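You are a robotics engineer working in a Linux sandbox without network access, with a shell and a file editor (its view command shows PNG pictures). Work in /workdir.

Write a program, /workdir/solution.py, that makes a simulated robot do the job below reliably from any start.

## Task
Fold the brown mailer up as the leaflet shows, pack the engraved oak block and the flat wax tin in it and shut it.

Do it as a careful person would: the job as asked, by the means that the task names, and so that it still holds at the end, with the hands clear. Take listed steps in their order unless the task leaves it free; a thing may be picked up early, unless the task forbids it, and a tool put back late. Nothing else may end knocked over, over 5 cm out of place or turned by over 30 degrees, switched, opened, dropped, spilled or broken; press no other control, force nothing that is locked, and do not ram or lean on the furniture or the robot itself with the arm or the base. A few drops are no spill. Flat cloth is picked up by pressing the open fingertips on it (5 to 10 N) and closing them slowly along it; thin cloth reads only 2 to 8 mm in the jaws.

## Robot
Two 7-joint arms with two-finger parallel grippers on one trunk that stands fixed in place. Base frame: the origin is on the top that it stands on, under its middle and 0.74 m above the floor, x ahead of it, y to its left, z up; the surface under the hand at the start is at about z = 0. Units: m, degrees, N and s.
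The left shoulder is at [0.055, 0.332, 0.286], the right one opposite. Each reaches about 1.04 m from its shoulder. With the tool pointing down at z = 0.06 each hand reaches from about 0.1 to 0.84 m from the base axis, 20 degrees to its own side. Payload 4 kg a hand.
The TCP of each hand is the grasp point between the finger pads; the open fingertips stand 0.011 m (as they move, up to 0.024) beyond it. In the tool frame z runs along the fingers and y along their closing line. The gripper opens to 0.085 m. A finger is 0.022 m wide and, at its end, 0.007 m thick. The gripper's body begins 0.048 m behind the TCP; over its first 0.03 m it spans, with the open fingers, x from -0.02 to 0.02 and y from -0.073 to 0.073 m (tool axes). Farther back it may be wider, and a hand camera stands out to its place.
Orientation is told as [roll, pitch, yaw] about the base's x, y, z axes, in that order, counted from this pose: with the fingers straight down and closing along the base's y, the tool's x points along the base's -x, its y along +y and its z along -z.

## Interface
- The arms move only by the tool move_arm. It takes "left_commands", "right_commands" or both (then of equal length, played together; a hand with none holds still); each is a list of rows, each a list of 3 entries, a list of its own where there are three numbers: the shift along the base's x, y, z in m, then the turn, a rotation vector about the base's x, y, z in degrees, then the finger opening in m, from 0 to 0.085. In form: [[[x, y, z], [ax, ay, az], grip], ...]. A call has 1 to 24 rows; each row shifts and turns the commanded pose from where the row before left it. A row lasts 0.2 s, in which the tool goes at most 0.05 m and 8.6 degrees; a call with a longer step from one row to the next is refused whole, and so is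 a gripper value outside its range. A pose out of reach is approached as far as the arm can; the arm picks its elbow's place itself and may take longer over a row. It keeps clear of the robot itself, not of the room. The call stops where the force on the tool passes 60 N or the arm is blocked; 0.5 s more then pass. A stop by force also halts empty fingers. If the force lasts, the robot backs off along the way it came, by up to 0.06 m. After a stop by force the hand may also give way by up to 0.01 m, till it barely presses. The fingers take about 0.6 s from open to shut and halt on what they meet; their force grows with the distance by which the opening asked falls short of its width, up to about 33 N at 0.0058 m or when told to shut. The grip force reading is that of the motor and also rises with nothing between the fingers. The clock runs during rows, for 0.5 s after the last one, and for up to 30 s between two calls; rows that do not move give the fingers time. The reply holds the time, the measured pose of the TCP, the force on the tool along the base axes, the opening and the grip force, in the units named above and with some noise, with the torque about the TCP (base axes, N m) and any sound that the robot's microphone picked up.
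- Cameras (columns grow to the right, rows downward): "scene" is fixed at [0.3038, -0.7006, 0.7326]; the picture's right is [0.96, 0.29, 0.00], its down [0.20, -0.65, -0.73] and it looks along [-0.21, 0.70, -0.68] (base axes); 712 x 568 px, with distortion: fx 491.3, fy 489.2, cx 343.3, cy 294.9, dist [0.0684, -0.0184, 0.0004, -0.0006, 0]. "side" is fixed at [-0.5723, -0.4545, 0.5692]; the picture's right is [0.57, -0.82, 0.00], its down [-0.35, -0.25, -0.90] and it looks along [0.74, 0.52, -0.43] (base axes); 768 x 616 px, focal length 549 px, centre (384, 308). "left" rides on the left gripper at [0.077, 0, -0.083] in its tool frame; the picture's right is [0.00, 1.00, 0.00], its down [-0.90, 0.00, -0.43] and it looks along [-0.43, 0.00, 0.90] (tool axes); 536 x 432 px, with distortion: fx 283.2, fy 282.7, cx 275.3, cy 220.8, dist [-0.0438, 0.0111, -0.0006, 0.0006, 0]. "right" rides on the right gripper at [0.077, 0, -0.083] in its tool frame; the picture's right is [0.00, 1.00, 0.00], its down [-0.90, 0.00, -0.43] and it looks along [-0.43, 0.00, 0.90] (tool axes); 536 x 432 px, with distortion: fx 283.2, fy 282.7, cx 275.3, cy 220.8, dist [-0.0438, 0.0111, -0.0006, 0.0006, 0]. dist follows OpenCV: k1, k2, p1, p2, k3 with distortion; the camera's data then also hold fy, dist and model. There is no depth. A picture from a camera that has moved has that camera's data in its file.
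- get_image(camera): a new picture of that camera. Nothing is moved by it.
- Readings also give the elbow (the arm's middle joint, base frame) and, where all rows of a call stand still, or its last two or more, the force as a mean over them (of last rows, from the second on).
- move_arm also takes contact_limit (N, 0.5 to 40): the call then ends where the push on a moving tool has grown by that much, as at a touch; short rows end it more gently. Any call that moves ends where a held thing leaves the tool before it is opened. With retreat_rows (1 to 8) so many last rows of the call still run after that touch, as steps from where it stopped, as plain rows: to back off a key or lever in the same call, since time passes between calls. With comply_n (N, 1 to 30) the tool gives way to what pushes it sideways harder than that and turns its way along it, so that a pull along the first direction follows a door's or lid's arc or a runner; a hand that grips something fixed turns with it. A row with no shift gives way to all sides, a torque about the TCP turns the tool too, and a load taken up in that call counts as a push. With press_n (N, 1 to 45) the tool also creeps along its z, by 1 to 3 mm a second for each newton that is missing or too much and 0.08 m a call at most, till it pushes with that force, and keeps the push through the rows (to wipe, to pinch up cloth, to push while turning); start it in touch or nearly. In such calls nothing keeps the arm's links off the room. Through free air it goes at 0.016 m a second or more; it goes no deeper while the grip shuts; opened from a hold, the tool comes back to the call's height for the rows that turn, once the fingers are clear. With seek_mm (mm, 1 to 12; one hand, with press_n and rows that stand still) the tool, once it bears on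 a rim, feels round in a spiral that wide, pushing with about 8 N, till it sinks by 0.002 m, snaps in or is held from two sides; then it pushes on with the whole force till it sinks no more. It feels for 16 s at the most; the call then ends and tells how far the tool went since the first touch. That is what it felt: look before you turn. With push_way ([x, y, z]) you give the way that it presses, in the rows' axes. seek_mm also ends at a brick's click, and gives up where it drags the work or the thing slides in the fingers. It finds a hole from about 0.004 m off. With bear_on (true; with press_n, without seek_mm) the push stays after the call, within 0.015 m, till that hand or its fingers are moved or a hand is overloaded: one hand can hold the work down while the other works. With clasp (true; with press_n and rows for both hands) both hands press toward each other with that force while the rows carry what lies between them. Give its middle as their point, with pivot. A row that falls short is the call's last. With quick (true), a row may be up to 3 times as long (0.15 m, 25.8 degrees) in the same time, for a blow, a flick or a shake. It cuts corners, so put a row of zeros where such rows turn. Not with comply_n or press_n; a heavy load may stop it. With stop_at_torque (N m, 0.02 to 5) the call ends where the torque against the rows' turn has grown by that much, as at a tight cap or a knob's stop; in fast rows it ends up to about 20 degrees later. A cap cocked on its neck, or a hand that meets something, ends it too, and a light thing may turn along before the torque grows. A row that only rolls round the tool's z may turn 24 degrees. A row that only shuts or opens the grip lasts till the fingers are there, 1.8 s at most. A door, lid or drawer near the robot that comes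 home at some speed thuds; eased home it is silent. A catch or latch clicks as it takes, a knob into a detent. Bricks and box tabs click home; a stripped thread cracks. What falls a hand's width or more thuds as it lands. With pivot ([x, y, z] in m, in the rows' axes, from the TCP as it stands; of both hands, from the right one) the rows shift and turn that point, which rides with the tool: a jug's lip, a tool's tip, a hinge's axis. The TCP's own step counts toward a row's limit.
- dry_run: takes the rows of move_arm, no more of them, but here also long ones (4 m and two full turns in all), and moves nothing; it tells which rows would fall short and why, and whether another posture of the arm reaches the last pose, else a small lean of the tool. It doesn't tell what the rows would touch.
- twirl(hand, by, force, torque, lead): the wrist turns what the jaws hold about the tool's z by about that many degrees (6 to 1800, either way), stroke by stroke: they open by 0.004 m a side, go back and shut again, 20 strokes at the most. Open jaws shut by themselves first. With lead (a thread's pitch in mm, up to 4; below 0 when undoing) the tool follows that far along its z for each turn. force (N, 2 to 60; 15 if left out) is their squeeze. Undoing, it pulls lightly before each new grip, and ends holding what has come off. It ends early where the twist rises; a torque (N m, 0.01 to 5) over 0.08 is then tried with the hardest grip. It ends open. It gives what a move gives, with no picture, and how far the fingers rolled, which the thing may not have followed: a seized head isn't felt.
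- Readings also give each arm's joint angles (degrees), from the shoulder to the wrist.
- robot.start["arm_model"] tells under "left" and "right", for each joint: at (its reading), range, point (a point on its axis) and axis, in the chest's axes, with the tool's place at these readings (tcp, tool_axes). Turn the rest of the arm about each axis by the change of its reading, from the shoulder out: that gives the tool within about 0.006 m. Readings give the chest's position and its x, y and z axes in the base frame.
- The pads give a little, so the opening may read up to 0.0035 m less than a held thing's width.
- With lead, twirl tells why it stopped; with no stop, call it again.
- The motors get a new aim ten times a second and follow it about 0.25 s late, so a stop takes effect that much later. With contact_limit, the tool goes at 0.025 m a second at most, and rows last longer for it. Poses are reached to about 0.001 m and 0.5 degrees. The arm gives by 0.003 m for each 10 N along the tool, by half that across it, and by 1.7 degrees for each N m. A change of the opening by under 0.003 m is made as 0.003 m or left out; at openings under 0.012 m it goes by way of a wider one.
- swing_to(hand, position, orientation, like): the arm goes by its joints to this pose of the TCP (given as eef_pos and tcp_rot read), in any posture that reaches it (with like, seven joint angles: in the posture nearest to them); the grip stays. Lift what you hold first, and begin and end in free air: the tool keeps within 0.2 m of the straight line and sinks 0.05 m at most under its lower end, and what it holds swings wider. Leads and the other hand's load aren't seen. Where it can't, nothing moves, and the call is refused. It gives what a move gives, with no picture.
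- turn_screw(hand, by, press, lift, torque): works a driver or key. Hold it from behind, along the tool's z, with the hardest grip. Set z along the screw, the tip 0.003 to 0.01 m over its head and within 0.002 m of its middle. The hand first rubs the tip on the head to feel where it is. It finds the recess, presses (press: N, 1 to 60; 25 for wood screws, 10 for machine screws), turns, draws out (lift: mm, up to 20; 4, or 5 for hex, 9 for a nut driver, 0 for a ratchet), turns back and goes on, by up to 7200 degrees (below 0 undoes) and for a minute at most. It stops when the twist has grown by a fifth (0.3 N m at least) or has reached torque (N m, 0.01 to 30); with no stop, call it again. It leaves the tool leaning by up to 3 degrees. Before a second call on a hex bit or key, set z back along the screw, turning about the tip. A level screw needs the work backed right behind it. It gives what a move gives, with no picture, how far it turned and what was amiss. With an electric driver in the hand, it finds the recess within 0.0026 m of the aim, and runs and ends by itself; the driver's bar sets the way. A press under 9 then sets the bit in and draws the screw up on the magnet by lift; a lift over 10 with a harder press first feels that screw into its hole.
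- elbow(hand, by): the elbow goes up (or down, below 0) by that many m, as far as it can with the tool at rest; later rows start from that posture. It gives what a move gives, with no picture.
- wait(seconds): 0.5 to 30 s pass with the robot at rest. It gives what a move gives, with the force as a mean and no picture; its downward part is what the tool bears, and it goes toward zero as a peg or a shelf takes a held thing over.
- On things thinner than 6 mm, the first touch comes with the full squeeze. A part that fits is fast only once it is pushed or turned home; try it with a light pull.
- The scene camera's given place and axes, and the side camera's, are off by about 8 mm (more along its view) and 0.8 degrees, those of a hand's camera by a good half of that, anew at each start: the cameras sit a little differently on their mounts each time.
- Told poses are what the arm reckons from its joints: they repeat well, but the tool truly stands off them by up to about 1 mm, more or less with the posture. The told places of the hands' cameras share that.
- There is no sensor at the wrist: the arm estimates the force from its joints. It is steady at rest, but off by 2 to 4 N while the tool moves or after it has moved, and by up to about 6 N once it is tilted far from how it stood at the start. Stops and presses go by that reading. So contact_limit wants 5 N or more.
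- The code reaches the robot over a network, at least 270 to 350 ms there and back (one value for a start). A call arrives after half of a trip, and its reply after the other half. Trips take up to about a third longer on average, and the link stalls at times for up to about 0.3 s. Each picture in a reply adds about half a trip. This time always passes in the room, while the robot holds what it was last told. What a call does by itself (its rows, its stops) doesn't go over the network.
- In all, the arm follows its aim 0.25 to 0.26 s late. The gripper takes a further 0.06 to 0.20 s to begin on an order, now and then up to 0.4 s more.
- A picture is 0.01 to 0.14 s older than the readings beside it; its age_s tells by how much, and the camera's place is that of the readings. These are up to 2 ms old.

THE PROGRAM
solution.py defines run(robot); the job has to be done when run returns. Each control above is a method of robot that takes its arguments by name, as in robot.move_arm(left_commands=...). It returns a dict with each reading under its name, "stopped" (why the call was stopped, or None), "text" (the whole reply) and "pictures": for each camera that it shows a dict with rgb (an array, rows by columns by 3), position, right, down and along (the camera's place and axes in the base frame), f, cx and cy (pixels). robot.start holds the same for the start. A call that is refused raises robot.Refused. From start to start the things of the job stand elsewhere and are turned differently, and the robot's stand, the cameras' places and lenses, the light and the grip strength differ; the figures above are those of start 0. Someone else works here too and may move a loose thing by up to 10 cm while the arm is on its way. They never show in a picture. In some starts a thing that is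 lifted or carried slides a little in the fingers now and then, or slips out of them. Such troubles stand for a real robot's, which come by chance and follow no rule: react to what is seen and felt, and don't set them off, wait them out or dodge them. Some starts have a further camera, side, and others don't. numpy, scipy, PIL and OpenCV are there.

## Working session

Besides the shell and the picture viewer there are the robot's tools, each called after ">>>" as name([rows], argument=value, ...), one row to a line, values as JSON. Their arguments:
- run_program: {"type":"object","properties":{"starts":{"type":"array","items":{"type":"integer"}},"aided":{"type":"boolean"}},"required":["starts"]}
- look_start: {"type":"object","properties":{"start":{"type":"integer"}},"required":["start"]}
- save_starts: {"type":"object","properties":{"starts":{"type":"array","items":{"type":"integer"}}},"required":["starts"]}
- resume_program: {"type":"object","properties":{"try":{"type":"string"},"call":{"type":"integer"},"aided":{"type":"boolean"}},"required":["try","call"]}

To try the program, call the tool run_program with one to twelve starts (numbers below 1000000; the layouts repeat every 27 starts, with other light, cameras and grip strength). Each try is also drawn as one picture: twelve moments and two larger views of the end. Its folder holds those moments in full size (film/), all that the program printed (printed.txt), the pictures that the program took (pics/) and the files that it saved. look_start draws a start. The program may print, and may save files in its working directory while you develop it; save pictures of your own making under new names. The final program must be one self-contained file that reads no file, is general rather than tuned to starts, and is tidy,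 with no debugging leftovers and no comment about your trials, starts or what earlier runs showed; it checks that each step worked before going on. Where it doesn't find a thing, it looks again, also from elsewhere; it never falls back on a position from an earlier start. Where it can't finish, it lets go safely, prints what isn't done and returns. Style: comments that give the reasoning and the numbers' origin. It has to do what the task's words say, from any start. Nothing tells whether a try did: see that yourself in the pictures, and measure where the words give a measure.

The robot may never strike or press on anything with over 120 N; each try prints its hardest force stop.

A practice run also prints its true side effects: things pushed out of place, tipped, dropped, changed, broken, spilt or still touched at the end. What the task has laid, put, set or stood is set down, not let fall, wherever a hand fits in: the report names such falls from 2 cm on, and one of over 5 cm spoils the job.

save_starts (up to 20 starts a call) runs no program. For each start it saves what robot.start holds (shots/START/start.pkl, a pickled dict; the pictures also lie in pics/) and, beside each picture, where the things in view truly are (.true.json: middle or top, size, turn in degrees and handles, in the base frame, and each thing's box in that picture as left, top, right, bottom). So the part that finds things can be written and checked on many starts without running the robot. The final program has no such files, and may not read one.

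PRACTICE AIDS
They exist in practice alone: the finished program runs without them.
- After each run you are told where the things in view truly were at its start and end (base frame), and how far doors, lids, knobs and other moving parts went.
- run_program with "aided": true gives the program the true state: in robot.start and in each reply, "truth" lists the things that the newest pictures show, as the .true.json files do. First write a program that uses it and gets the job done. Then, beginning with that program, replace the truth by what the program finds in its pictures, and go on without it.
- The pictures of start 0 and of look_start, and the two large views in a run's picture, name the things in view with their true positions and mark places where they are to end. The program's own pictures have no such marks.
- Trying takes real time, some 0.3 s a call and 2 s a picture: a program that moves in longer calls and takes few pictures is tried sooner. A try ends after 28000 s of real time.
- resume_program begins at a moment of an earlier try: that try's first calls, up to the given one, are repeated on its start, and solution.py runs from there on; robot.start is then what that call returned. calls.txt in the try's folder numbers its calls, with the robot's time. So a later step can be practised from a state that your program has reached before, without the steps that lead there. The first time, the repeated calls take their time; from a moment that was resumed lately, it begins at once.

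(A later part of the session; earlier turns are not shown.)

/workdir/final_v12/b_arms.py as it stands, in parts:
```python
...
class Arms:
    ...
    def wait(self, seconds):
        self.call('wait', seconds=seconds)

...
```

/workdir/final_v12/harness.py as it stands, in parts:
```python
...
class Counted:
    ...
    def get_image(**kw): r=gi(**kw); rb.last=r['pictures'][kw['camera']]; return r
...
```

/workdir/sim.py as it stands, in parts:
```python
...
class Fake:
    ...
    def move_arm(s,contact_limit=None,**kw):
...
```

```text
truly, at the end (base frame, m): brown mailer middle [0.212, 0.021, 0.002], turned -90.0 degrees; engraved oak block middle [0.22, -0.007, 0.013], turned 0.0 degrees; brown mailer inside top [0.216, 0.021, 0.003], turned -90.0 degrees; flat wax tin middle [0.207, 0.059, 0.013], turned 156.0 degrees; brown mailer left wall top middle [0.212, 0.121, 0.069], turned to 89.9 degrees (shut 90.0, open 0.0); brown mailer right wall top middle [0.212, -0.08, 0.069], turned to 87.0 degrees (shut 90.0, open 0.0); brown mailer left back ear middle [0.246, 0.121, 0.033], turned to 89.6 degrees (shut 90.0, open 0.0); brown mailer left lid wing middle [0.212, 0.113, 0.043], turned to 89.1 degrees (shut 90.0, open 0.0); brown mailer left outer wall middle [0.212, 0.124, 0.035], turned to 89.6 degrees (shut 90.0, open 0.0); brown mailer left inner wall middle [0.212, 0.117, 0.036], turned to 89.5 degrees (shut 90.0, open 0.0); brown mailer right back ear middle [0.245, -0.08, 0.033], turned to 89.6 degrees (shut 90.0, open 0.0); brown mailer left front ear middle [0.178, 0.121, 0.034], turned to 89.5 degrees (shut 90.0, open 0.0); brown mailer right lid wing middle [0.211, -0.072, 0.043], turned to 89.1 degrees (shut 90.0, open 0.0); brown mailer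 right outer wall middle [0.212, -0.083, 0.035], turned to 89.6 degrees (shut 90.0, open 0.0); brown mailer right inner wall middle [0.212, -0.076, 0.036], turned to 92.3 degrees (shut 90.0, open 0.0); brown mailer lid middle [0.212, 0.021, 0.068], turned to 89.2 degrees (shut 90.0, open 0.0)
truly, parts that move: brown mailer left lid wing turns from 90 (shut) to 0 (open) degrees: 0 at the start, -1.2 to 104.9 on the way, 89.1 at the end; brown mailer left back ear turns from 90 (shut) to 0 (open) degrees: 0 at the start, -77.6 to 142.7 on the way, 89.6 at the end; brown mailer right lid wing turns from 90 (shut) to 0 (open) degrees: 0 at the start, 0 to 104.5 on the way, 89.1 at the end; brown mailer lid turns from 90 (shut) to 0 (open) degrees: -0 at the start, -87.3 to 105.2 on the way, 89.2 at the end; brown mailer tuck flap turns from 90 (shut) to 0 (open) degrees: -0 at the start, -0 to 110.2 on the way, 90.4 at the end; brown mailer back wall turns from 90 (shut) to 0 (open) degrees: -0 at the start, -0.8 to 161.9 on the way, 91 at the end; brown mailer left outer wall turns from 90 (shut) to 0 (open) degrees: 0 at the start, 0 to 90.4 on the way, 89.6 at the end; brown mailer left wall top turns from 90 (shut) to 0 (open) degrees: 0 at the start, 0 to 98.2 on the way, 89.9 at the end
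Trying to raise the back wall: the lid did not come up.
Trying to pack the block: the block is not in the fingers.
The mailer is folded, packed and shut.

start 275: the program ran to its end; ended at 1299 s after 470 calls; force stops 0; side effects: none; picture: runs/100_start275/film.png
truly, at the start (base frame, m): brown mailer middle [0.173, -0.08, 0.002], turned 88.0 degrees; engraved oak block middle [0.209, -0.435, 0.01], turned -59.0 degrees; brown mailer inside top [0.169, -0.08, 0.003], turned 88.0 degrees; flat wax tin middle [0.084, 0.156, 0.01], turned 90.0 degrees; brown mailer front wall middle [0.268, -0.083, 0.002], turned to 0.0 degrees (shut 90.0, open 0.0); brown mailer right front ear middle [0.271, 0.044, 0.002], turned to -0.0 degrees (shut 90.0, open 0.0); brown mailer left front ear middle [0.263, -0.211, 0.002], turned to -0.0 degrees (shut 90.0, open 0.0); brown mailer right outer wall middle [0.177, 0.057, 0.002], turned to 0.0 degrees (shut 90.0, open 0.0); brown mailer left outer wall middle [0.17, -0.217, 0.002], turned to 0.0 degrees (shut 90.0, open 0.0)
truly, at the end (base frame, m): brown mailer middle [0.206, 0.02, 0.002], turned -90.0 degrees; engraved oak block middle [0.214, -0.009, 0.013], turned -180.0 degrees; brown mailer inside top [0.21, 0.02, 0.003], turned -90.0 degrees; flat wax tin middle [0.199, 0.056, 0.013], turned -44.0 degrees; brown mailer left wall top middle [0.205, 0.12, 0.069], turned to 90.1 degrees (shut 90.0, open 0.0); brown mailer right wall top middle [0.207, -0.081, 0.069], turned to 85.2 degrees (shut 90.0, open 0.0); brown mailer left back ear middle [0.238, 0.12, 0.033], turned to 89.6 degrees (shut 90.0, open 0.0); brown mailer left lid wing middle [0.205, 0.112, 0.043], turned to 89.1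 degrees (shut 90.0, open 0.0); brown mailer left outer wall middle [0.205, 0.123, 0.035], turned to 89.6 degrees (shut 90.0, open 0.0); brown mailer left inner wall middle [0.205, 0.116, 0.036], turned to 89.3 degrees (shut 90.0, open 0.0); brown mailer right back ear middle [0.24, -0.08, 0.033], turned to 89.6 degrees (shut 90.0, open 0.0); brown mailer left front ear middle [0.171, 0.119, 0.034], turned to 89.5 degrees (shut 90.0, open 0.0); brown mailer right lid wing middle [0.207, -0.073, 0.043], turned to 89.1 degrees (shut 90.0, open 0.0); brown mailer right outer wall middle [0.207, -0.084, 0.035], turned to 89.6 degrees (shut 90.0, open 0.0); brown mailer right inner wall middle [0.206, -0.077, 0.036], turned to 94.2 degrees (shut 90.0, open 0.0); brown mailer lid middle [0.206, 0.02, 0.068], turned to 89.8 degrees (shut 90.0, open 0.0)
truly, parts that move: brown mailer front wall turns from 90 (shut) to 0 (open) degrees: 0 at the start, 0 to 128.5 on the way, 89.3 at the end; brown mailer right front ear turns from 90 (shut) to 0 (open) degrees: -0 at the start, -0 to 145.2 on the way, 89.5 at the end; brown mailer left front ear turns from 90 (shut) to 0 (open) degrees: -0 at the start, -0 to 146.2 on the way, 89.5 at the end; brown mailer right outer wall turns from 90 (shut) to 0 (open) degrees: 0 at the start, -1 to 90.4 on the way, 89.6 at the end; brown mailer left outer wall turns from 90 (shut) to 0 (open) degrees: 0 at the start, 0 to 90.4 on the way, 89.6 at the end; brown mailer right inner wall turns from 90 (shut) to 0 (open) degrees: 0 at the start, 0 to 110.6 on the way, 94.2 at the end; brown mailer right wall top turns from 90 (shut) to 0 (open) degrees: 0 at the start, 0 to 88.3 on the way, 85.2 at the end; brown mailer right back ear turns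 from 90 (shut) to 0 (open) degrees: 0 at the start, -77.5 to 144.6 on the way, 89.6 at the end
Trying to move the block and the tin out of the way: the block is not in the fingers.
The mailer is folded, packed and shut.

start 280: the program ran to its end; ended at 1269 s after 454 calls; force stops 0; side effects: none; picture: runs/100_start280/film.png
truly, at the start (base frame, m): brown mailer middle [0.205, -0.094, 0.002], turned 63.0 degrees; engraved oak block middle [0.194, -0.449, 0.01], turned -10.0 degrees; brown mailer inside top [0.201, -0.092, 0.003], turned 63.0 degrees; flat wax tin middle [0.151, 0.205, 0.01], turned -43.0 degrees; brown mailer right front ear middle [0.346, -0.023, 0.002], turned to -0.0 degrees (shut 90.0, open 0.0); brown mailer front wall middle [0.289, -0.137, 0.002], turned to 0.0 degrees (shut 90.0, open 0.0); brown mailer right outer wall middle [0.267, 0.028, 0.002], turned to 0.0 degrees (shut 90.0, open 0.0); brown mailer right wall top middle [0.283, 0.061, 0.002], turned to 0.0 degrees (shut 90.0, open 0.0); brown mailer right inner wall middle [0.3, 0.093, 0.002], turned to 0.0 degrees (shut 90.0, open 0.0); brown mailer left front ear middle [0.23, -0.25, 0.002], turned to -0.0 degrees (shut 90.0, open 0.0)
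truly, at the end (base frame, m): brown mailer middle [0.209, 0.02, 0.002], turned -90.0 degrees; engraved oak block middle [0.218, -0.007, 0.013], turned 180.0 degrees; brown mailer inside top [0.213, 0.02, 0.003], turned -90.0 degrees; flat wax tin middle [0.204, 0.06, 0.013], turned -178.0 degrees; brown mailer left wall top middle [0.209, 0.12, 0.068], turned to 91.3 degrees (shut 90.0, open 0.0); brown mailer right wall top middle [0.209, -0.08, 0.069], turned to 87.4 degrees (shut 90.0, open 0.0); brown mailer left back ear middle [0.243, 0.12, 0.033], turned to 89.6 degrees (shut 90.0, open 0.0); brown mailer left lid wing middle [0.209, 0.112, 0.043], turned to 89.1 degrees (shut 90.0, open 0.0); brown mailer left outer wall middle [0.209, 0.124, 0.035], turned to 89.6 degrees (shut 90.0, open 0.0); brown mailer left inner wall middle [0.209, 0.116, 0.035], turned to 88.0 degrees (shut 90.0, open 0.0); brown mailer right back ear middle [0.243, -0.08, 0.033], turned to 89.6 degrees (shut 90.0, open 0.0); brown mailer left front ear middle [0.175, 0.12, 0.034], turned to 89.5 degrees (shut 90.0, open 0.0); brown mailer right lid wing middle [0.209, -0.072, 0.043], turned to 89.1 degrees (shut 90.0, open 0.0); brown mailer right outer wall middle [0.209, -0.083, 0.035], turned to 89.6 degrees (shut 90.0, open 0.0); brown mailer right inner wall middle [0.209, -0.076, 0.036], turned to 91.9 degrees (shut 90.0, open 0.0); brown mailer lid middle [0.21, 0.02, 0.068], turned to 89.6 degrees (shut 90.0, open 0.0)
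truly, parts that move: brown mailer right front ear turns from 90 (shut) to 0 (open) degrees: -0 at the start, -0 to 144.2 on the way, 89.5 at the end; brown mailer front wall turns from 90 (shut) to 0 (open) degrees: 0 at the start, 0 to 131.6 on the way, 89.3 at the end; brown mailer right outer wall turns from 90 (shut) to 0 (open) degrees: 0 at the start, -1 to 90.4 on the way, 89.6 at the end; brown mailer right wall top turns from 90 (shut) to 0 (open) degrees: 0 at the start, 0 to 89 on the way, 87.4 at the end; brown mailer right inner wall turns from 90 (shut) to 0 (open) degrees: 0 at the start, 0 to 110.5 on the way, 91.9 at the end; brown mailer left front ear turns from 90 (shut) to 0 (open) degrees: -0 at the start, -0.1 to 144.7 on the way, 89.5 at the end; brown mailer right back ear turns from 90 (shut) to 0 (open) degrees: 0 at the start, -77.8 to 144.3 on the way, 89.6 at the end; brown mailer right lid wing turns from 90 (shut) to 0 (open) degrees: 0 at the start, 0 to 104.2 on the way, 89.1 at the end
The mailer is folded, packed and shut.

start 272: the program ran to its end; ended at 1334 s after 472 calls; force stops 0; side effects: none; picture: runs/100_start272/film.png
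truly, at the start (base frame, m): brown mailer middle [0.188, 0.133, 0.002], turned -83.0 degrees; engraved oak block middle [0.115, 0.637, 0.01], turned -56.0 degrees; brown mailer inside top [0.192, 0.134, 0.003], turned -83.0 degrees; flat wax tin middle [0.15, -0.185, 0.01], turned -171.0 degrees; brown mailer right lid wing middle [0.39, 0.04, 0.002], turned to 0.0 degrees (shut 90.0, open 0.0); brown mailer right back ear middle [0.296, 0.018, 0.002], turned to 0.0 degrees (shut 90.0, open 0.0); mailer leaflet middle [0.432, -0.22, 0.133], turned -98.0 degrees; brown mailer lid middle [0.375, 0.156, 0.002], turned to -0.0 degrees (shut 90.0, open 0.0); brown mailer back wall middle [0.282, 0.145, 0.002], turned to -0.0 degrees (shut 90.0, open 0.0); brown mailer right outer wall middle [0.204, -0.003, 0.002], turned to 0.0 degrees (shut 90.0, open 0.0); brown mailer tuck flap middle [0.464, 0.167, 0.002], turned to -0.0 degrees (shut 90.0, open 0.0); brown mailer right wall top middle [0.209, -0.039, 0.002], turned to 0.0 degrees (shut 90.0, open 0.0); brown mailer right inner wall middle [0.213, -0.075, 0.002], turned to 0.0 degrees (shut 90.0, open 0.0); brown mailer left lid wing middle [0.361, 0.273, 0.002], turned to 0.0 degrees (shut 90.0, open 0.0); brown mailer right front ear middle [0.11, -0.005, 0.002], turned to -0.0 degrees (shut 90.0, open 0.0); brown mailer left back ear middle [0.265, 0.271, 0.002], turned to 0.0 degrees (shut 90.0, open 0.0)
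truly, at the end (base frame, m): brown mailer middle [0.212, 0.02, 0.002], turned -89.0 degrees; engraved oak block middle [0.221, -0.008, 0.013], turned 1.0 degrees; brown mailer inside top [0.216, 0.02, 0.003], turned -89.0 degrees; flat wax tin middle [0.212, 0.061, 0.013], turned 58.0 degrees; mailer leaflet middle [0.432, -0.22, 0.133], turned -98.0 degrees; brown mailer left wall top middle [0.21, 0.12, 0.069], turned to 88.9 degrees (shut 90.0, open 0.0); brown mailer right wall top middle [0.214, -0.08, 0.069], turned to 88.6 degrees (shut 90.0, open 0.0); brown mailer left back ear middle [0.244, 0.121, 0.033], turned to 89.6 degrees (shut 90.0, open 0.0); brown mailer left lid wing middle [0.211, 0.112, 0.043], turned to 89.1 degrees (shut 90.0, open 0.0); brown mailer left outer wall middle [0.21, 0.124, 0.035], turned to 89.6 degrees (shut 90.0, open 0.0); brown mailer left inner wall middle [0.21, 0.116, 0.036], turned to 90.4 degrees (shut 90.0, open 0.0); brown mailer right back ear middle [0.248, -0.079, 0.033], turned to 89.6 degrees (shut 90.0, open 0.0); brown mailer left front ear middle [0.176, 0.12, 0.034], turned to 89.5 degrees (shut 90.0, open 0.0); brown mailer right lid wing middle [0.214, -0.072, 0.043], turned to 89.1 degrees (shut 90.0, open 0.0); brown mailer right outer wall middle [0.214, -0.083, 0.035], turned to 89.6 degrees (shut 90.0, open 0.0); brown mailer right inner wall middle [0.214, -0.076, 0.036], turned to 90.8 degrees (shut 90.0, open 0.0)
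truly, parts that move: brown mailer right lid wing turns from 90 (shut) to 0 (open) degrees: 0 at the start, -0.5 to 105.1 on the way, 89.1 at the end; brown mailer right back ear turns from 90 (shut) to 0 (open) degrees: 0 at the start, -77.9 to 145 on the way, 89.6 at the end; brown mailer lid turns from 90 (shut) to 0 (open) degrees: -0 at the start, -87.3 to 106.6 on the way, 89.9 at the end; brown mailer back wall turns from 90 (shut) to 0 (open) degrees: -0 at the start, -0.7 to 161.9 on the way, 91 at the end; brown mailer right outer wall turns from 90 (shut) to 0 (open) degrees: 0 at the start, -1.2 to 90.4 on the way, 89.6 at the end; brown mailer tuck flap turns from 90 (shut) to 0 (open) degrees: -0 at the start, -0.6 to 107.7 on the way, 89.8 at the end; brown mailer right wall top turns from 90 (shut) to 0 (open) degrees: 0 at the start, 0 to 94.8 on the way, 88.6 at the end; brown mailer right inner wall turns from 90 (shut) to 0 (open) degrees: 0 at the start, 0 to 109.7 on the way, 90.8 at the end
Trying to move the block and the tin out of the way: the tin is not in the fingers.
The mailer is folded, packed and shut.

start 276: the program ran to its end; ended at 1277 s after 455 calls; force stops 0; side effects: none; picture: runs/100_start276/film.png
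truly, at the start (base frame, m): brown mailer middle [0.116, 0.157, 0.002], turned -90.0 degrees; engraved oak block middle [0.272, 0.565, 0.01], turned -87.0 degrees; brown mailer inside top [0.12, 0.157, 0.003], turned -90.0 degrees; flat wax tin middle [0.156, -0.213, 0.01], turned -157.0 degrees; brown mailer right lid wing middle [0.305, 0.041, 0.002], turned to 0.0 degrees (shut 90.0, open 0.0); mailer leaflet middle [0.428, -0.216, 0.133], turned -95.0 degrees; brown mailer tuck flap middle [0.394, 0.158, 0.002], turned to -0.0 degrees (shut 90.0, open 0.0); brown mailer lid middle [0.304, 0.158, 0.002], turned to -0.0 degrees (shut 90.0, open 0.0); brown mailer right back ear middle [0.21, 0.03, 0.002], turned to 0.0 degrees (shut 90.0, open 0.0); brown mailer left lid wing middle [0.305, 0.275, 0.002], turned to 0.0 degrees (shut 90.0, open 0.0); brown mailer back wall middle [0.211, 0.157, 0.002], turned to -0.0 degrees (shut 90.0, open 0.0); brown mailer left back ear middle [0.209, 0.285, 0.002], turned to 0.0 degrees (shut 90.0, open 0.0); brown mailer right outer wall middle [0.116, 0.02, 0.002], turned to 0.0 degrees (shut 90.0, open 0.0); brown mailer right wall top middle [0.116, -0.017, 0.002], turned to 0.0 degrees (shut 90.0, open 0.0); brown mailer right inner wall middle [0.116, -0.053, 0.002], turned to 0.0 degrees (shut 90.0, open 0.0); brown mailer left inner wall middle [0.115, 0.367, 0.002], turned to 0.0 degrees (shut 90.0, open 0.0)
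truly, at the end (base frame, m): brown mailer middle [0.211, 0.019, 0.002], turned -90.0 degrees; engraved oak block middle [0.219, -0.008, 0.013], turned 0.0 degrees; brown mailer inside top [0.215, 0.019, 0.003], turned -90.0 degrees; flat wax tin middle [0.208, 0.056, 0.013], turned -22.0 degrees; mailer leaflet middle [0.43, -0.22, 0.133], turned -95.0 degrees; brown mailer left wall top middle [0.21, 0.119, 0.069], turned to 90.1 degrees (shut 90.0, open 0.0); brown mailer right wall top middle [0.211, -0.081, 0.069], turned to 88.5 degrees (shut 90.0, open 0.0); brown mailer left back ear middle [0.243, 0.12, 0.033], turned to 89.6 degrees (shut 90.0, open 0.0); brown mailer left lid wing middle [0.21, 0.112, 0.043], turned to 89.1 degrees (shut 90.0, open 0.0); brown mailer left outer wall middle [0.21, 0.123, 0.035], turned to 89.6 degrees (shut 90.0, open 0.0); brown mailer left inner wall middle [0.21, 0.116, 0.036], turned to 89.3 degrees (shut 90.0, open 0.0); brown mailer right back ear middle [0.245, -0.081, 0.033], turned to 89.6 degrees (shut 90.0, open 0.0); brown mailer left front ear middle [0.175, 0.119, 0.034], turned to 89.5 degrees (shut 90.0, open 0.0); brown mailer right lid wing middle [0.211, -0.073, 0.043], turned to 89.1 degrees (shut 90.0, open 0.0); brown mailer right outer wall middle [0.211, -0.084, 0.035], turned to 89.6 degrees (shut 90.0, open 0.0); brown mailer right inner wall middle [0.211, -0.077, 0.036], turned to 90.9 degrees (shut 90.0, open 0.0)
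truly, parts that move: brown mailer right lid wing turns from 90 (shut) to 0 (open) degrees: 0 at the start, 0 to 104.7 on the way, 89.1 at the end; brown mailer tuck flap turns from 90 (shut) to 0 (open) degrees: -0 at the start, -0 to 109.7 on the way, 90.1 at the end; brown mailer lid turns from 90 (shut) to 0 (open) degrees: -0 at the start, -87.3 to 104.6 on the way, 89.6 at the end; brown mailer right back ear turns from 90 (shut) to 0 (open) degrees: 0 at the start, -78.3 to 141.6 on the way, 89.6 at the end; brown mailer left lid wing turns from 90 (shut) to 0 (open) degrees: 0 at the start, -1.2 to 104.5 on the way, 89.1 at the end; brown mailer back wall turns from 90 (shut) to 0 (open) degrees: -0 at the start, -0.8 to 162.1 on the way, 91.1 at the end; brown mailer left back ear turns from 90 (shut) to 0 (open) degrees: 0 at the start, -78.3 to 144.4 on the way, 89.6 at the end; brown mailer right outer wall turns from 90 (shut) to 0 (open) degrees: 0 at the start, -1.2 to 90.4 on the way, 89.6 at the end
The mailer is folded, packed and shut.

start 285: the program ran to its end; ended at 1298 s after 470 calls; force stops 0; side effects: none; picture: runs/100_start285/film.png
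truly, at the start (base frame, m): brown mailer middle [0.207, -0.083, 0.002], turned 102.0 degrees; engraved oak block middle [0.185, -0.56, 0.01], turned -154.0 degrees; brown mailer inside top [0.204, -0.084, 0.003], turned 102.0 degrees; flat wax tin middle [0.036, 0.155, 0.01], turned 46.0 degrees; brown mailer front wall middle [0.3, -0.064, 0.002], turned to 0.0 degrees (shut 90.0, open 0.0); brown mailer left front ear middle [0.325, -0.189, 0.002], turned to -0.0 degrees (shut 90.0, open 0.0); brown mailer right front ear middle [0.273, 0.06, 0.002], turned to -0.0 degrees (shut 90.0, open 0.0)
truly, at the end (base frame, m): brown mailer middle [0.208, 0.02, 0.002], turned -90.0 degrees; engraved oak block middle [0.216, -0.008, 0.013], turned 0.0 degrees; brown mailer inside top [0.212, 0.02, 0.003], turned -90.0 degrees; flat wax tin middle [0.201, 0.057, 0.013], turned -178.0 degrees; brown mailer left wall top middle [0.208, 0.12, 0.069], turned to 90.1 degrees (shut 90.0, open 0.0); brown mailer right wall top middle [0.208, -0.08, 0.069], turned to 86.0 degrees (shut 90.0, open 0.0); brown mailer left back ear middle [0.241, 0.12, 0.033], turned to 89.6 degrees (shut 90.0, open 0.0); brown mailer left lid wing middle [0.208, 0.113, 0.043], turned to 89.1 degrees (shut 90.0, open 0.0); brown mailer left outer wall middle [0.208, 0.124, 0.035], turned to 89.6 degrees (shut 90.0, open 0.0); brown mailer left inner wall middle [0.208, 0.117, 0.036], turned to 89.3 degrees (shut 90.0, open 0.0); brown mailer right back ear middle [0.241, -0.08, 0.033], turned to 89.6 degrees (shut 90.0, open 0.0); brown mailer left front ear middle [0.174, 0.12, 0.034], turned to 89.5 degrees (shut 90.0, open 0.0); brown mailer right lid wing middle [0.208, -0.072, 0.043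], turned to 89.1 degrees (shut 90.0, open 0.0); brown mailer right outer wall middle [0.208, -0.083, 0.035], turned to 89.6 degrees (shut 90.0, open 0.0); brown mailer right inner wall middle [0.208, -0.076, 0.036], turned to 93.3 degrees (shut 90.0, open 0.0); brown mailer lid middle [0.208, 0.02, 0.068], turned to 89.6 degrees (shut 90.0, open 0.0)
truly, parts that move: brown mailer front wall turns from 90 (shut) to 0 (open) degrees: 0 at the start, 0 to 132.5 on the way, 89.3 at the end; brown mailer left front ear turns from 90 (shut) to 0 (open) degrees: -0 at the start, -0.1 to 145.9 on the way, 89.5 at the end; brown mailer right front ear turns from 90 (shut) to 0 (open) degrees: -0 at the start, -0 to 144.4 on the way, 89.5 at the end; brown mailer right inner wall turns from 90 (shut) to 0 (open) degrees: 0 at the start, 0 to 111.3 on the way, 93.3 at the end; brown mailer right wall top turns from 90 (shut) to 0 (open) degrees: 0 at the start, 0 to 89 on the way, 86 at the end; brown mailer left outer wall turns from 90 (shut) to 0 (open) degrees: 0 at the start, 0 to 90.4 on the way, 89.6 at the end; brown mailer left wall top turns from 90 (shut) to 0 (open) degrees: 0 at the start, -0.1 to 98.2 on the way, 90.1 at the end; brown mailer left inner wall turns from 90 (shut) to 0 (open) degrees: 0 at the start, -0.1 to 109.8 on the way, 89.3 at the end
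Trying to raise the front wall: the front wall did not stay up.
The mailer is folded, packed and shut.

start 288: the program ran to its end; ended at 1405 s after 499 calls; force stops 0; side effects: none; picture: runs/100_start288/film.png
truly, at the start (base frame, m): brown mailer middle [0.213, 0.086, 0.002], turned -98.0 degrees; engraved oak block middle [0.358, 0.3, 0.01], turned 38.0 degrees; brown mailer inside top [0.217, 0.086, 0.003], turned -98.0 degrees; flat wax tin middle [0.078, -0.214, 0.01], turned -113.0 degrees; brown mailer right lid wing middle [0.384, -0.055, 0.002], turned to 0.0 degrees (shut 90.0, open 0.0); brown mailer lid middle [0.4, 0.061, 0.002], turned to -0.0 degrees (shut 90.0, open 0.0); brown mailer right back ear middle [0.289, -0.053, 0.002], turned to 0.0 degrees (shut 90.0, open 0.0); brown mailer back wall middle [0.307, 0.074, 0.002], turned to -0.0 degrees (shut 90.0, open 0.0); brown mailer tuck flap middle [0.489, 0.049, 0.002], turned to -0.0 degrees (shut 90.0, open 0.0); brown mailer right outer wall middle [0.194, -0.049, 0.002], turned to 0.0 degrees (shut 90.0, open 0.0); brown mailer right wall top middle [0.189, -0.086, 0.002], turned to 0.0 degrees (shut 90.0, open 0.0); brown mailer left lid wing middle [0.416, 0.177, 0.002], turned to 0.0 degrees (shut 90.0, open 0.0); brown mailer right inner wall middle [0.185, -0.122, 0.002], turned to 0.0 degrees (shut 90.0, open 0.0); brown mailer left back ear middle [0.323, 0.2, 0.002], turned to 0.0 degrees (shut 90.0, open 0.0); mailer leaflet middle [0.43, -0.322, 0.133], turned -99.0 degrees; brown mailer left inner wall middle [0.241, 0.295, 0.002], turned to 0.0 degrees (shut 90.0, open 0.0)
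truly, at the end (base frame, m): brown mailer middle [0.21, 0.021, 0.002], turned -90.0 degrees; engraved oak block middle [0.217, -0.007, 0.013], turned 179.0 degrees; brown mailer inside top [0.214, 0.021, 0.003], turned -90.0 degrees; flat wax tin middle [0.204, 0.06, 0.013], turned 101.0 degrees; mailer leaflet middle [0.43, -0.322, 0.133], turned -99.0 degrees; brown mailer left wall top middle [0.211, 0.121, 0.069], turned to 88.5 degrees (shut 90.0, open 0.0); brown mailer right wall top middle [0.21, -0.079, 0.069], turned to 87.2 degrees (shut 90.0, open 0.0); brown mailer left back ear middle [0.244, 0.121, 0.033], turned to 89.6 degrees (shut 90.0, open 0.0); brown mailer left lid wing middle [0.211, 0.113, 0.043], turned to 89.1 degrees (shut 90.0, open 0.0); brown mailer left outer wall middle [0.211, 0.125, 0.035], turned to 89.6 degrees (shut 90.0, open 0.0); brown mailer left inner wall middle [0.211, 0.117, 0.036], turned to 90.9 degrees (shut 90.0, open 0.0); brown mailer right lid wing middle [0.21, -0.071, 0.043], turned to 89.1 degrees (shut 90.0, open 0.0); brown mailer right outer wall middle [0.21, -0.082, 0.035], turned to 89.6 degrees (shut 90.0, open 0.0); brown mailer right inner wall middle [0.21, -0.075, 0.036], turned to 92.2 degrees (shut 90.0, open 0.0); brown mailer lid middle [0.211, 0.021, 0.068], turned to 89.7 degrees (shut 90.0, open 0.0); brown mailer right front ear middle [0.175, -0.079, 0.034], turned to 89.5 degrees (shut 90.0, open 0.0)
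truly, parts that move: brown mailer right lid wing turns from 90 (shut) to 0 (open) degrees: 0 at the start, 0 to 103.7 on the way, 89.1 at the end; brown mailer lid turns from 90 (shut) to 0 (open) degrees: -0 at the start, -87.1 to 105.1 on the way, 89.7 at the end; brown mailer right back ear turns from 90 (shut) to 0 (open) degrees: 0 at the start, -78.2 to 146.5 on the way, 89.6 at the end; brown mailer back wall turns from 90 (shut) to 0 (open) degrees: -0 at the start, -0.8 to 162 on the way, 91 at the end; brown mailer tuck flap turns from 90 (shut) to 0 (open) degrees: -0 at the start, -0 to 109.4 on the way, 90 at the end; brown mailer right outer wall turns from 90 (shut) to 0 (open) degrees: 0 at the start, -1.2 to 90.4 on the way, 89.6 at the end; brown mailer right wall top turns from 90 (shut) to 0 (open) degrees: 0 at the start, 0 to 89.9 on the way, 87.2 at the end; brown mailer left lid wing turns from 90 (shut) to 0 (open) degrees: 0 at the start, -1.4 to 105.6 on the way, 89.1 at the end
Trying to pack the block: the block is not in the fingers.
The mailer is folded, packed and shut.
```

```bash
cd /workdir; ls runs/100_start296 runs/100_start296/film; ls runs/100_start296/pics | grep png | tr '\n' ' ' | cut -c1-1500; echo; sed -n 215,275p runs/100_start296/calls.txt | tr '\n' ';'
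```

```text
runs/100_start296:
calls.txt
film
film.png
pics
printed.txt
solution.py

runs/100_start296/film:
00_0s.png
01_37s.png
02_87s.png
03_113s.png
04_178s.png
05_246s.png
06_350s.png
07_487s.png
08_683s.png
09_808s.png
10_953s.png
11_1064s.png
000_left.png 000_right.png 000_scene.png 000_side.png 006_left.png 007_right.png 011_left.png 013_right.png 017_left.png 018_right.png 024_left.png 025_right.png 033_right.png 056_left.png 057_right.png 072_left.png 073_right.png 077_left.png 078_right.png 086_right.png 110_left.png 111_right.png 115_right.png 116_left.png 124_left.png 137_left.png 161_left.png 163_left.png 185_left.png 196_right.png 197_left.png 205_left.png 221_left.png 231_left.png 232_right.png 240_right.png 256_right.png 261_right.png 291_left.png 292_right.png 297_left.png 298_right.png 301_left.png 302_right.png 305_left.png 306_right.png 310_left.png 311_right.png 314_left.png 315_right.png 319_left.png 320_right.png 324_left.png 325_right.png 328_left.png 329_right.png 332_left.png 333_right.png 336_left.png 338_right.png 342_left.png 343_right.png 346_left.png 347_right.png 350_left.png 351_right.png 355_left.png 356_right.png 359_left.png 360_right.png 364_left.png 365_right.png 369_left.png 370_right.png 373_left.png 374_right.png 377_left.png 378_right.png 381_left.png 382_right.png 387_left.png 388_right.png 391_left.png 392_right.png 395_left.png 396_right.png 399_left.png 400_right.png 

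215 636.9 s swing_to;216 639.2 s swing_to;217 639.5 s get_image;218 641.6 s move_arm;219 648.3 s swing_to;220 649.9 s move_arm;221 651.6 s move_arm;222 653.4 s move_arm;223 655.1 s move_arm;224 658.9 s move_arm;225 660.6 s move_arm;226 662.2 s move_arm;227 663.6 s move_arm;228 664.9 s move_arm;229 666.4 s move_arm;230 667.6 s move_arm;231 669.3 s move_arm;232 671.0 s move_arm;233 672.6 s move_arm;234 675.3 s move_arm;235 676.7 s move_arm;236 681.2 s move_arm;237 682.6 s move_arm;238 687.1 s move_arm;239 690.6 s swing_to;240 692.0 s move_arm;241 696.9 s swing_to;242 701.2 s swing_to;243 702.9 s move_arm;244 706.0 s swing_to;245 706.3 s get_image;246 706.9 s get_image;247 709.6 s move_arm;248 716.5 s swing_to;249 724.0 s swing_to;250 724.3 s get_image;251 724.9 s get_image;252 730.1 s swing_to;253 735.1 s swing_to;254 735.5 s get_image;255 736.0 s get_image;256 740.9 s swing_to;257 745.6 s swing_to;258 745.9 s get_image;259 746.5 s get_image;260 756.2 s swing_to;261 765.8 s swing_to;262 766.1 s get_image;263 766.7 s get_image;264 771.0 s swing_to;265 774.5 s swing_to;266 778.0 s get_image;267 778.5 s get_image;268 782.1 s move_arm;269 789.0 s swing_to;270 796.5 s swing_to;271 796.8 s get_image;272 797.4 s get_image;273 802.6 s swing_to;274 807.6 s swing_to;275 807.9 s get_image;
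```

View /workdir/runs/100_start296/film.png

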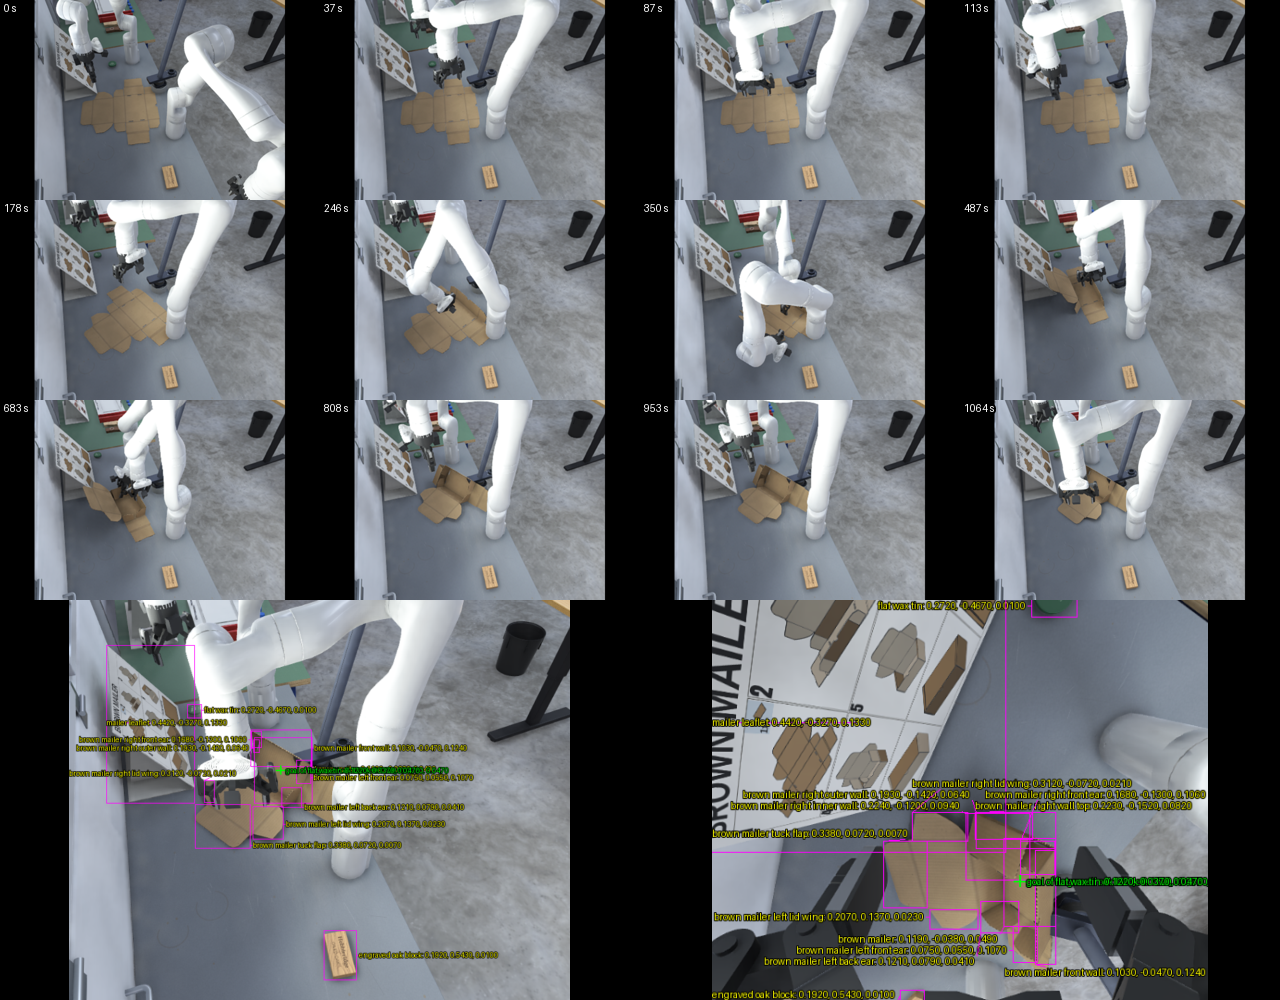

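```bash
cd /workdir && cat > solution.py <<'E'
def run(robot):
    print(robot.start['text'])
    print({k:v for k,v in robot.start.items() if k not in('pictures','text','truth','arm_model')})
    r=robot.get_image(camera='scene'); r=robot.get_image(camera='right')
E
```

```text
(no output)
```

>>> resume_program(try="100_start296", call=234, aided=true)

```text
start 296: the program ran to its end; ended at 676 s after 2 calls; force stops 0; side effects: sample mailer front is still touched; sample mailer right side is still touched; sample mailer right inner is still touched; picture: runs/101_start296/film.png
truly, at the start (base frame, m): brown mailer middle [0.191, 0.086, 0.002], turned -106.0 degrees; engraved oak block middle [0.192, 0.543, 0.01], turned 77.0 degrees; brown mailer inside top [0.195, 0.085, 0.003], turned -106.0 degrees; flat wax tin middle [0.205, -0.33, 0.01], turned -15.0 degrees; brown mailer lid middle [0.372, 0.034, 0.002], turned to -0.0 degrees (shut 90.0, open 0.0); brown mailer tuck flap middle [0.458, 0.009, 0.002], turned to 0.0 degrees (shut 90.0, open 0.0); brown mailer back wall middle [0.282, 0.06, 0.002], turned to 0.0 degrees (shut 90.0, open 0.0); brown mailer left lid wing middle [0.405, 0.146, 0.002], turned to 0.0 degrees (shut 90.0, open 0.0); brown mailer right lid wing middle [0.34, -0.079, 0.002], turned to 0.0 degrees (shut 90.0, open 0.0); brown mailer left back ear middle [0.316, 0.182, 0.002], turned to 0.0 degrees (shut 90.0, open 0.0); brown mailer right back ear middle [0.246, -0.063, 0.002], turned to 0.0 degrees (shut 90.0, open 0.0); brown mailer left outer wall middle [0.229, 0.218, 0.002], turned to 0.0 degrees (shut 90.0, open 0.0); brown mailer right outer wall middle [0.153, -0.046, 0.002], turned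 to 0.0 degrees (shut 90.0, open 0.0); brown mailer left wall top middle [0.239, 0.253, 0.002], turned to 0.0 degrees (shut 90.0, open 0.0); brown mailer right wall top middle [0.143, -0.081, 0.002], turned to 0.0 degrees (shut 90.0, open 0.0); brown mailer left inner wall middle [0.249, 0.288, 0.002], turned to 0.0 degrees (shut 90.0, open 0.0)
truly, at the end (base frame, m): brown mailer middle [0.231, 0.068, 0.002], turned -90.0 degrees; engraved oak block middle [0.192, 0.543, 0.01], turned 77.0 degrees; brown mailer inside top [0.235, 0.068, 0.003], turned -90.0 degrees; flat wax tin middle [0.272, -0.467, 0.01], turned -105.0 degrees; brown mailer right outer wall middle [0.232, -0.035, 0.035], turned to 90.4 degrees (shut 90.0, open 0.0); brown mailer right inner wall middle [0.232, -0.029, 0.039], turned to 119.5 degrees (shut 90.0, open 0.0); brown mailer right back ear middle [0.27, -0.032, 0.037], turned to 90.0 degrees (shut 90.0, open 0.0); brown mailer right wall top middle [0.232, -0.032, 0.07], turned to 60.1 degrees (shut 90.0, open 0.0); brown mailer right front ear middle [0.198, -0.032, 0.034], turned to 90.0 degrees (shut 90.0, open 0.0); brown mailer front wall middle [0.169, 0.067, 0.035], turned to 90.0 degrees (shut 90.0, open 0.0); brown mailer left front ear middle [0.196, 0.171, 0.034], turned to 82.7 degrees (shut 90.0, open 0.0); brown mailer left outer wall middle [0.23, 0.205, 0.002], turned to 0.6 degrees (shut 90.0, open 0.0); brown mailer back wall middle [0.297, 0.068, 0.035], turned to 82.2 degrees (shut 90.0, open 0.0); brown mailer left back ear middle [0.269, 0.172, 0.037], turned to 81.9 degrees (shut 90.0, open 0.0); brown mailer right lid wing middle [0.347, -0.049, 0.108], turned to -0.0 degrees (shut 90.0, open 0.0); brown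 mailer left wall top middle [0.23, 0.242, 0.002], turned to 0.1 degrees (shut 90.0, open 0.0)
truly, parts that move: brown mailer lid turns from 90 (shut) to 0 (open) degrees: -0 at the start, -87.2 to 107.2 on the way, -39.9 at the end; brown mailer tuck flap turns from 90 (shut) to 0 (open) degrees: 0 at the start, -0.6 to 6.6 on the way, -0.6 at the end; brown mailer back wall turns from 90 (shut) to 0 (open) degrees: 0 at the start, -0.8 to 161.9 on the way, 82.2 at the end; brown mailer left lid wing turns from 90 (shut) to 0 (open) degrees: 0 at the start, -0.7 to 0.8 on the way, 0.6 at the end; brown mailer right lid wing turns from 90 (shut) to 0 (open) degrees: 0 at the start, 0 to 0 on the way, -0 at the end; brown mailer left back ear turns from 90 (shut) to 0 (open) degrees: 0 at the start, -77.6 to 142.1 on the way, 81.9 at the end; brown mailer right back ear turns from 90 (shut) to 0 (open) degrees: 0 at the start, -77.6 to 144.4 on the way, 90 at the end; brown mailer left outer wall turns from 90 (shut) to 0 (open) degrees: 0 at the start, 0 to 1.9 on the way, 0.6 at the end
t: 675.3
left_eef_pos: [0.1693, 0.114, 0.0292]
left_tcp_rot: [0.0, 0.6, -89.8]
left_force: [-0.8, 2.9, 2.5]
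left_mean force: [1.36, 0.7, 2.53]
left_moment: [0.09, 0.02, 0.16]
left_grip_width: 0.0032
left_grip_force: 35.8
left_joint angles: [65.3, 29.7, 2.8, 143.7, -9.3, 7.2, -143.8]
left_elbow: [0.1519, 0.143, 0.6508]
right_eef_pos: [0.2425, -0.0321, 0.0371]
right_tcp_rot: [0.2, 26.6, -177.6]
right_force: [2.3, -1.9, 1.5]
right_mean force: [-0.39, 0.35, 1.84]
right_moment: [-0.03, 0.33, -0.22]
right_grip_width: 0.0105
right_grip_force: 5.4
right_joint angles: [112.0, 42.8, 42.9, 136.1, -25.3, 3.8, -51.7]
right_elbow: [-0.0419, -0.0591, 0.5921]
right hand out of reach, approached as far as the arm can: row 1 (row 1: the arm can't take that pose from this posture; short by 0.0 m and 3.0 degrees)
right joints allow a turn about the tool's z of: [50.0, -330.0]
chest position: [-0.0, -0.0001, 0.2856]
chest axes: [[1.0, 0.0, 0.0], [0.0, 1.0, 0.0], [0.0, 0.0, 1.0]]
{'stopped': None, 't': 675.3, 'left_eef_pos': [0.1693, 0.114, 0.0292], 'left_tcp_rot': [0.0, 0.6, -89.8], 'left_force': [-0.8, 2.9, 2.5], 'left_mean force': [1.36, 0.7, 2.53], 'left_moment': [0.09, 0.02, 0.16], 'left_grip_width': 0.0032, 'left_grip_force': 35.8, 'left_joint angles': [65.3, 29.7, 2.8, 143.7, -9.3, 7.2, -143.8], 'left_elbow': [0.1519, 0.143, 0.6508], 'right_eef_pos': [0.2425, -0.0321, 0.0371], 'right_tcp_rot': [0.2, 26.6, -177.6], 'right_force': [2.3, -1.9, 1.5], 'right_mean force': [-0.39, 0.35, 1.84], 'right_moment': [-0.03, 0.33, -0.22], 'right_grip_width': 0.0105, 'right_grip_force': 5.4, 'right_joint angles': [112.0, 42.8, 42.9, 136.1, -25.3, 3.8, -51.7], 'right_elbow': [-0.0419, -0.0591, 0.5921], 'right hand out of reach, approached as far as the arm can': "row 1 (row 1: the arm can't take that pose from this posture; short by 0.0 m and 3.0 degrees)", "right joints allow a turn about the tool's z of":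 [50.0, -330.0], 'chest position': [-0.0, -0.0001, 0.2856], 'chest axes': [[1.0, 0.0, 0.0], [0.0, 1.0, 0.0], [0.0, 0.0, 1.0]]}
```

```bash
cd /workdir && cp solution_100.py solution.py; ls runs/101*/pics | tail
```

```text
281_scene.json
281_scene.png
282_right.json
282_right.png
```

```bash
cd /workdir && grep -h "short by" runs/*/printed.txt runs/*/log.txt 2>/dev/null | cut -c1-260 | sort | uniq | head -20; cat > solution.py <<'E'
def run(robot):
    def show(tag,r):
        print(tag,r['stopped'],r['right_eef_pos'],r['right_tcp_rot'],r['right_joint angles'],r['right_force'],[l for l in r['text'].split('\n') if 'reach' in l or 'heard' in l])
    z=[0,0,0]
    show('zero',robot.move_arm(right_commands=[[z,z,0.009]]))
    show('down',robot.move_arm(right_commands=[[[0,0,-0.002],z,0.009]]*6))
    show('wait',robot.wait(seconds=2))
    show('up',robot.move_arm(right_commands=[[[0,0,0.0045],z,0.009+0.031*(i+1)/6] for i in range(6)]))
    show('zero',robot.move_arm(right_commands=[[z,z,0.04]]))
    show('up',robot.move_arm(right_commands=[[[-0.002,0,0.03],[0,-6,0],0.04]]*3))
E
```

```text
 l 411.6 [ -15.4 -191.2  264.2] F [-6.7  3.2 22.4] g 0.0 25 q [67, 32, -12, 68, 8, 79, 43]  ['left hand out of reach, approached as far as the arm can: row 4 (row 4: the arm would meet the other arm; short by 0.007 m and 0.0 degrees)']
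 l 450.1 [ -33.6 -187.5  315.2] F [-10.8   6.5   2.3] g 0.0 22 q [70, 28, -11, 64, 7, 84, 26]  ['left hand out of reach, approached as far as the arm can: row 4 (row 4: the arm would meet the other arm; short by 0.003 m and 4.0 degrees)', 'right hand out of re
 l 92.3 [ 79.    0.8 212. ] F [ 0.8  0.2 -1.5] g 0.0 q [-27, -8, -61, 124, -8, 60, 126]  ['left hand out of reach, approached as far as the arm can: row 6 (row 6: the arm would meet the other arm; short by 0.006 m and 0.0 degrees)']
 r 450.1 [  48.5 -194.3  210.7] F [15.6 -8.2 -5. ] g 0.0 21 q [-14, -6, -28, 127, -17, 55, 60]  ['left hand out of reach, approached as far as the arm can: row 4 (row 4: the arm would meet the other arm; short by 0.003 m and 4.0 degrees)', 'right hand out of r
ERR RuntimeError(['left_eef_pos: [0.2565, 0.0854, 0.1775]', 'left_joint angles: [175.5, -29.7, 94.8, 127.2, 47.8, 60.1, -117.1]', 'left hand out of reach, approached as far as the arm can: row 14 (row 14: joint 1 at its end (1 is at the shoulder); short by 0.0
ERR RuntimeError(['left_eef_pos: [0.301, 0.0099, 0.0624]', 'left_joint angles: [39.6, 41.8, -4.6, 100.3, -13.0, 53.6, 145.8]', 'right_eef_pos: [0.0985, -0.0005, 0.0639]', 'right_joint angles: [81.3, 28.0, -2.4, 126.6, 2.6, 25.5, 94.2]', "right hand out of reac
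[ 43.7 149.8 108.2] -120 [ 17.   29.7 -94. ] False -10 [100.9  26.3   0.  113.9  29.   27.4 114.9] right hand would fall short: row 1 (row 1: the arm would meet the robot's body; short by 0.007 m and 6.0 degrees; another posture of the arm reaches the last pos
[ 52.9 165.9 112.3] -120 [  8.6  15.1 -98.5] True 36 [ 94.6  30.3   0.  101.3   8.7  40.5 139.4] right hand would fall short: row 1 (row 1: the arm would meet the robot's body; short by 0.011 m and 10.0 degrees; another posture of the arm reaches the last pose
[ 62.3 182.5   3. ] -120 [   0.    0. -100.] True 46 [ 89.7  46.8   0.   92.3   0.   40.9 150.5] right hand would fall short: row 1 (row 1: the arm would meet the robot's body; short by 0.018 m and 11.0 degrees; another posture of the arm reaches the last pose
[ 62.3 182.5   3. ] 60 [   0.    0. -100.] True 11 [ 89.7  46.8   0.   92.3   0.   40.9 -29.5] right hand would fall short: row 1 (row 1: the arm would meet the other arm; short by 0.136 m and 0.0 degrees; another posture of the arm reaches the last pose)
[ 62.3 182.5   4. ] -120 [  8.6  15.1 -98.5] True 40 [ 93.3  43.1   0.  103.   12.4  26.1 136.1] right hand would fall short: row 1 (row 1: the arm would meet the robot's body; short by 0.024 m and 15.0 degrees; another posture of the arm reaches the last pose
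[ 62.3 182.5   4. ] -120 [ -8.6 -15.1 -98.5] True 6 [ 86.8  52.1   0.   80.4  -5.3  56.6 156.7] right hand would fall short: row 1 (row 1: the arm would meet the other arm; short by 0.039 m and 23.0 degrees; another posture of the arm reaches the last pose)
[ 62.3 182.5   4. ] 60 [ -8.6 -15.1 -98.5] False -9 [ 86.8  52.1   0.   80.4  -5.3  56.6 -23.3] right hand would fall short: row 1 (row 1: the arm would meet the other arm; short by 0.179 m and 6.0 degrees; no clear posture reaches the last pose from here; it 
[ 62.3 182.5   4.9] -120 [ 17.   29.7 -94. ] True 6 [ 97.5  41.6   0.  112.5  51.1  15.4  94.4] right hand would fall short: row 1 (row 1: the arm would meet the robot's body; short by 0.024 m and 15.0 degrees; another posture of the arm reaches the last pose)
[ 62.3 182.5   4.9] -120 [-17.  -29.7 -94. ] False -18 [ 84.5  58.9   0.   67.1  -8.5  72.5 159.6] right hand would fall short: row 1 (row 1: the arm would meet the other arm; short by 0.221 m and 130.0 degrees; no clear posture reaches the last pose from here
[ 62.3 182.5   4.9] 60 [-17.  -29.7 -94. ] False -22 [ 84.5  58.9   0.   67.1  -8.5  72.5 -20.4] right hand would fall short: row 1 (row 1: the arm would meet the other arm; short by 0.196 m and 12.0 degrees; no clear posture reaches the last pose from here; i
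[ 62.3 182.5 113. ] -120 [   0.    0. -100.] True 45 [ 89.7  36.8   0.   87.2   0.   55.9 150.5] right hand would fall short: row 1 (row 1: the arm would meet the robot's body; short by 0.011 m and 10.0 degrees; another posture of the arm reaches the last pose
[ 62.3 182.5 113. ] 60 [   0.    0. -100.] True 10 [ 89.7  36.8   0.   87.2   0.   55.9 -29.5] right hand would fall short: row 1 (row 1: the arm would meet the other arm; short by 0.025 m and 0.0 degrees; another posture of the arm reaches the last pose)
[ 71.8 199.1 112.3] -120 [ -8.6 -15.1 -98.5] False -1 [ 86.   45.4   0.   71.1  -4.5  72.5 155.9] right hand would fall short: row 1 (row 1: the arm would meet the other arm; short by 0.142 m and 128.0 degrees; another posture of the arm reaches the last pose)
[ 71.8 199.1 112.3] 60 [ -8.6 -15.1 -98.5] False -20 [ 86.   45.4   0.   71.1  -4.5  72.5 -24.1] right hand would fall short: row 1 (row 1: the arm would meet the other arm; short by 0.094 m and 4.0 degrees; no clear posture reaches the last pose from here; it
```

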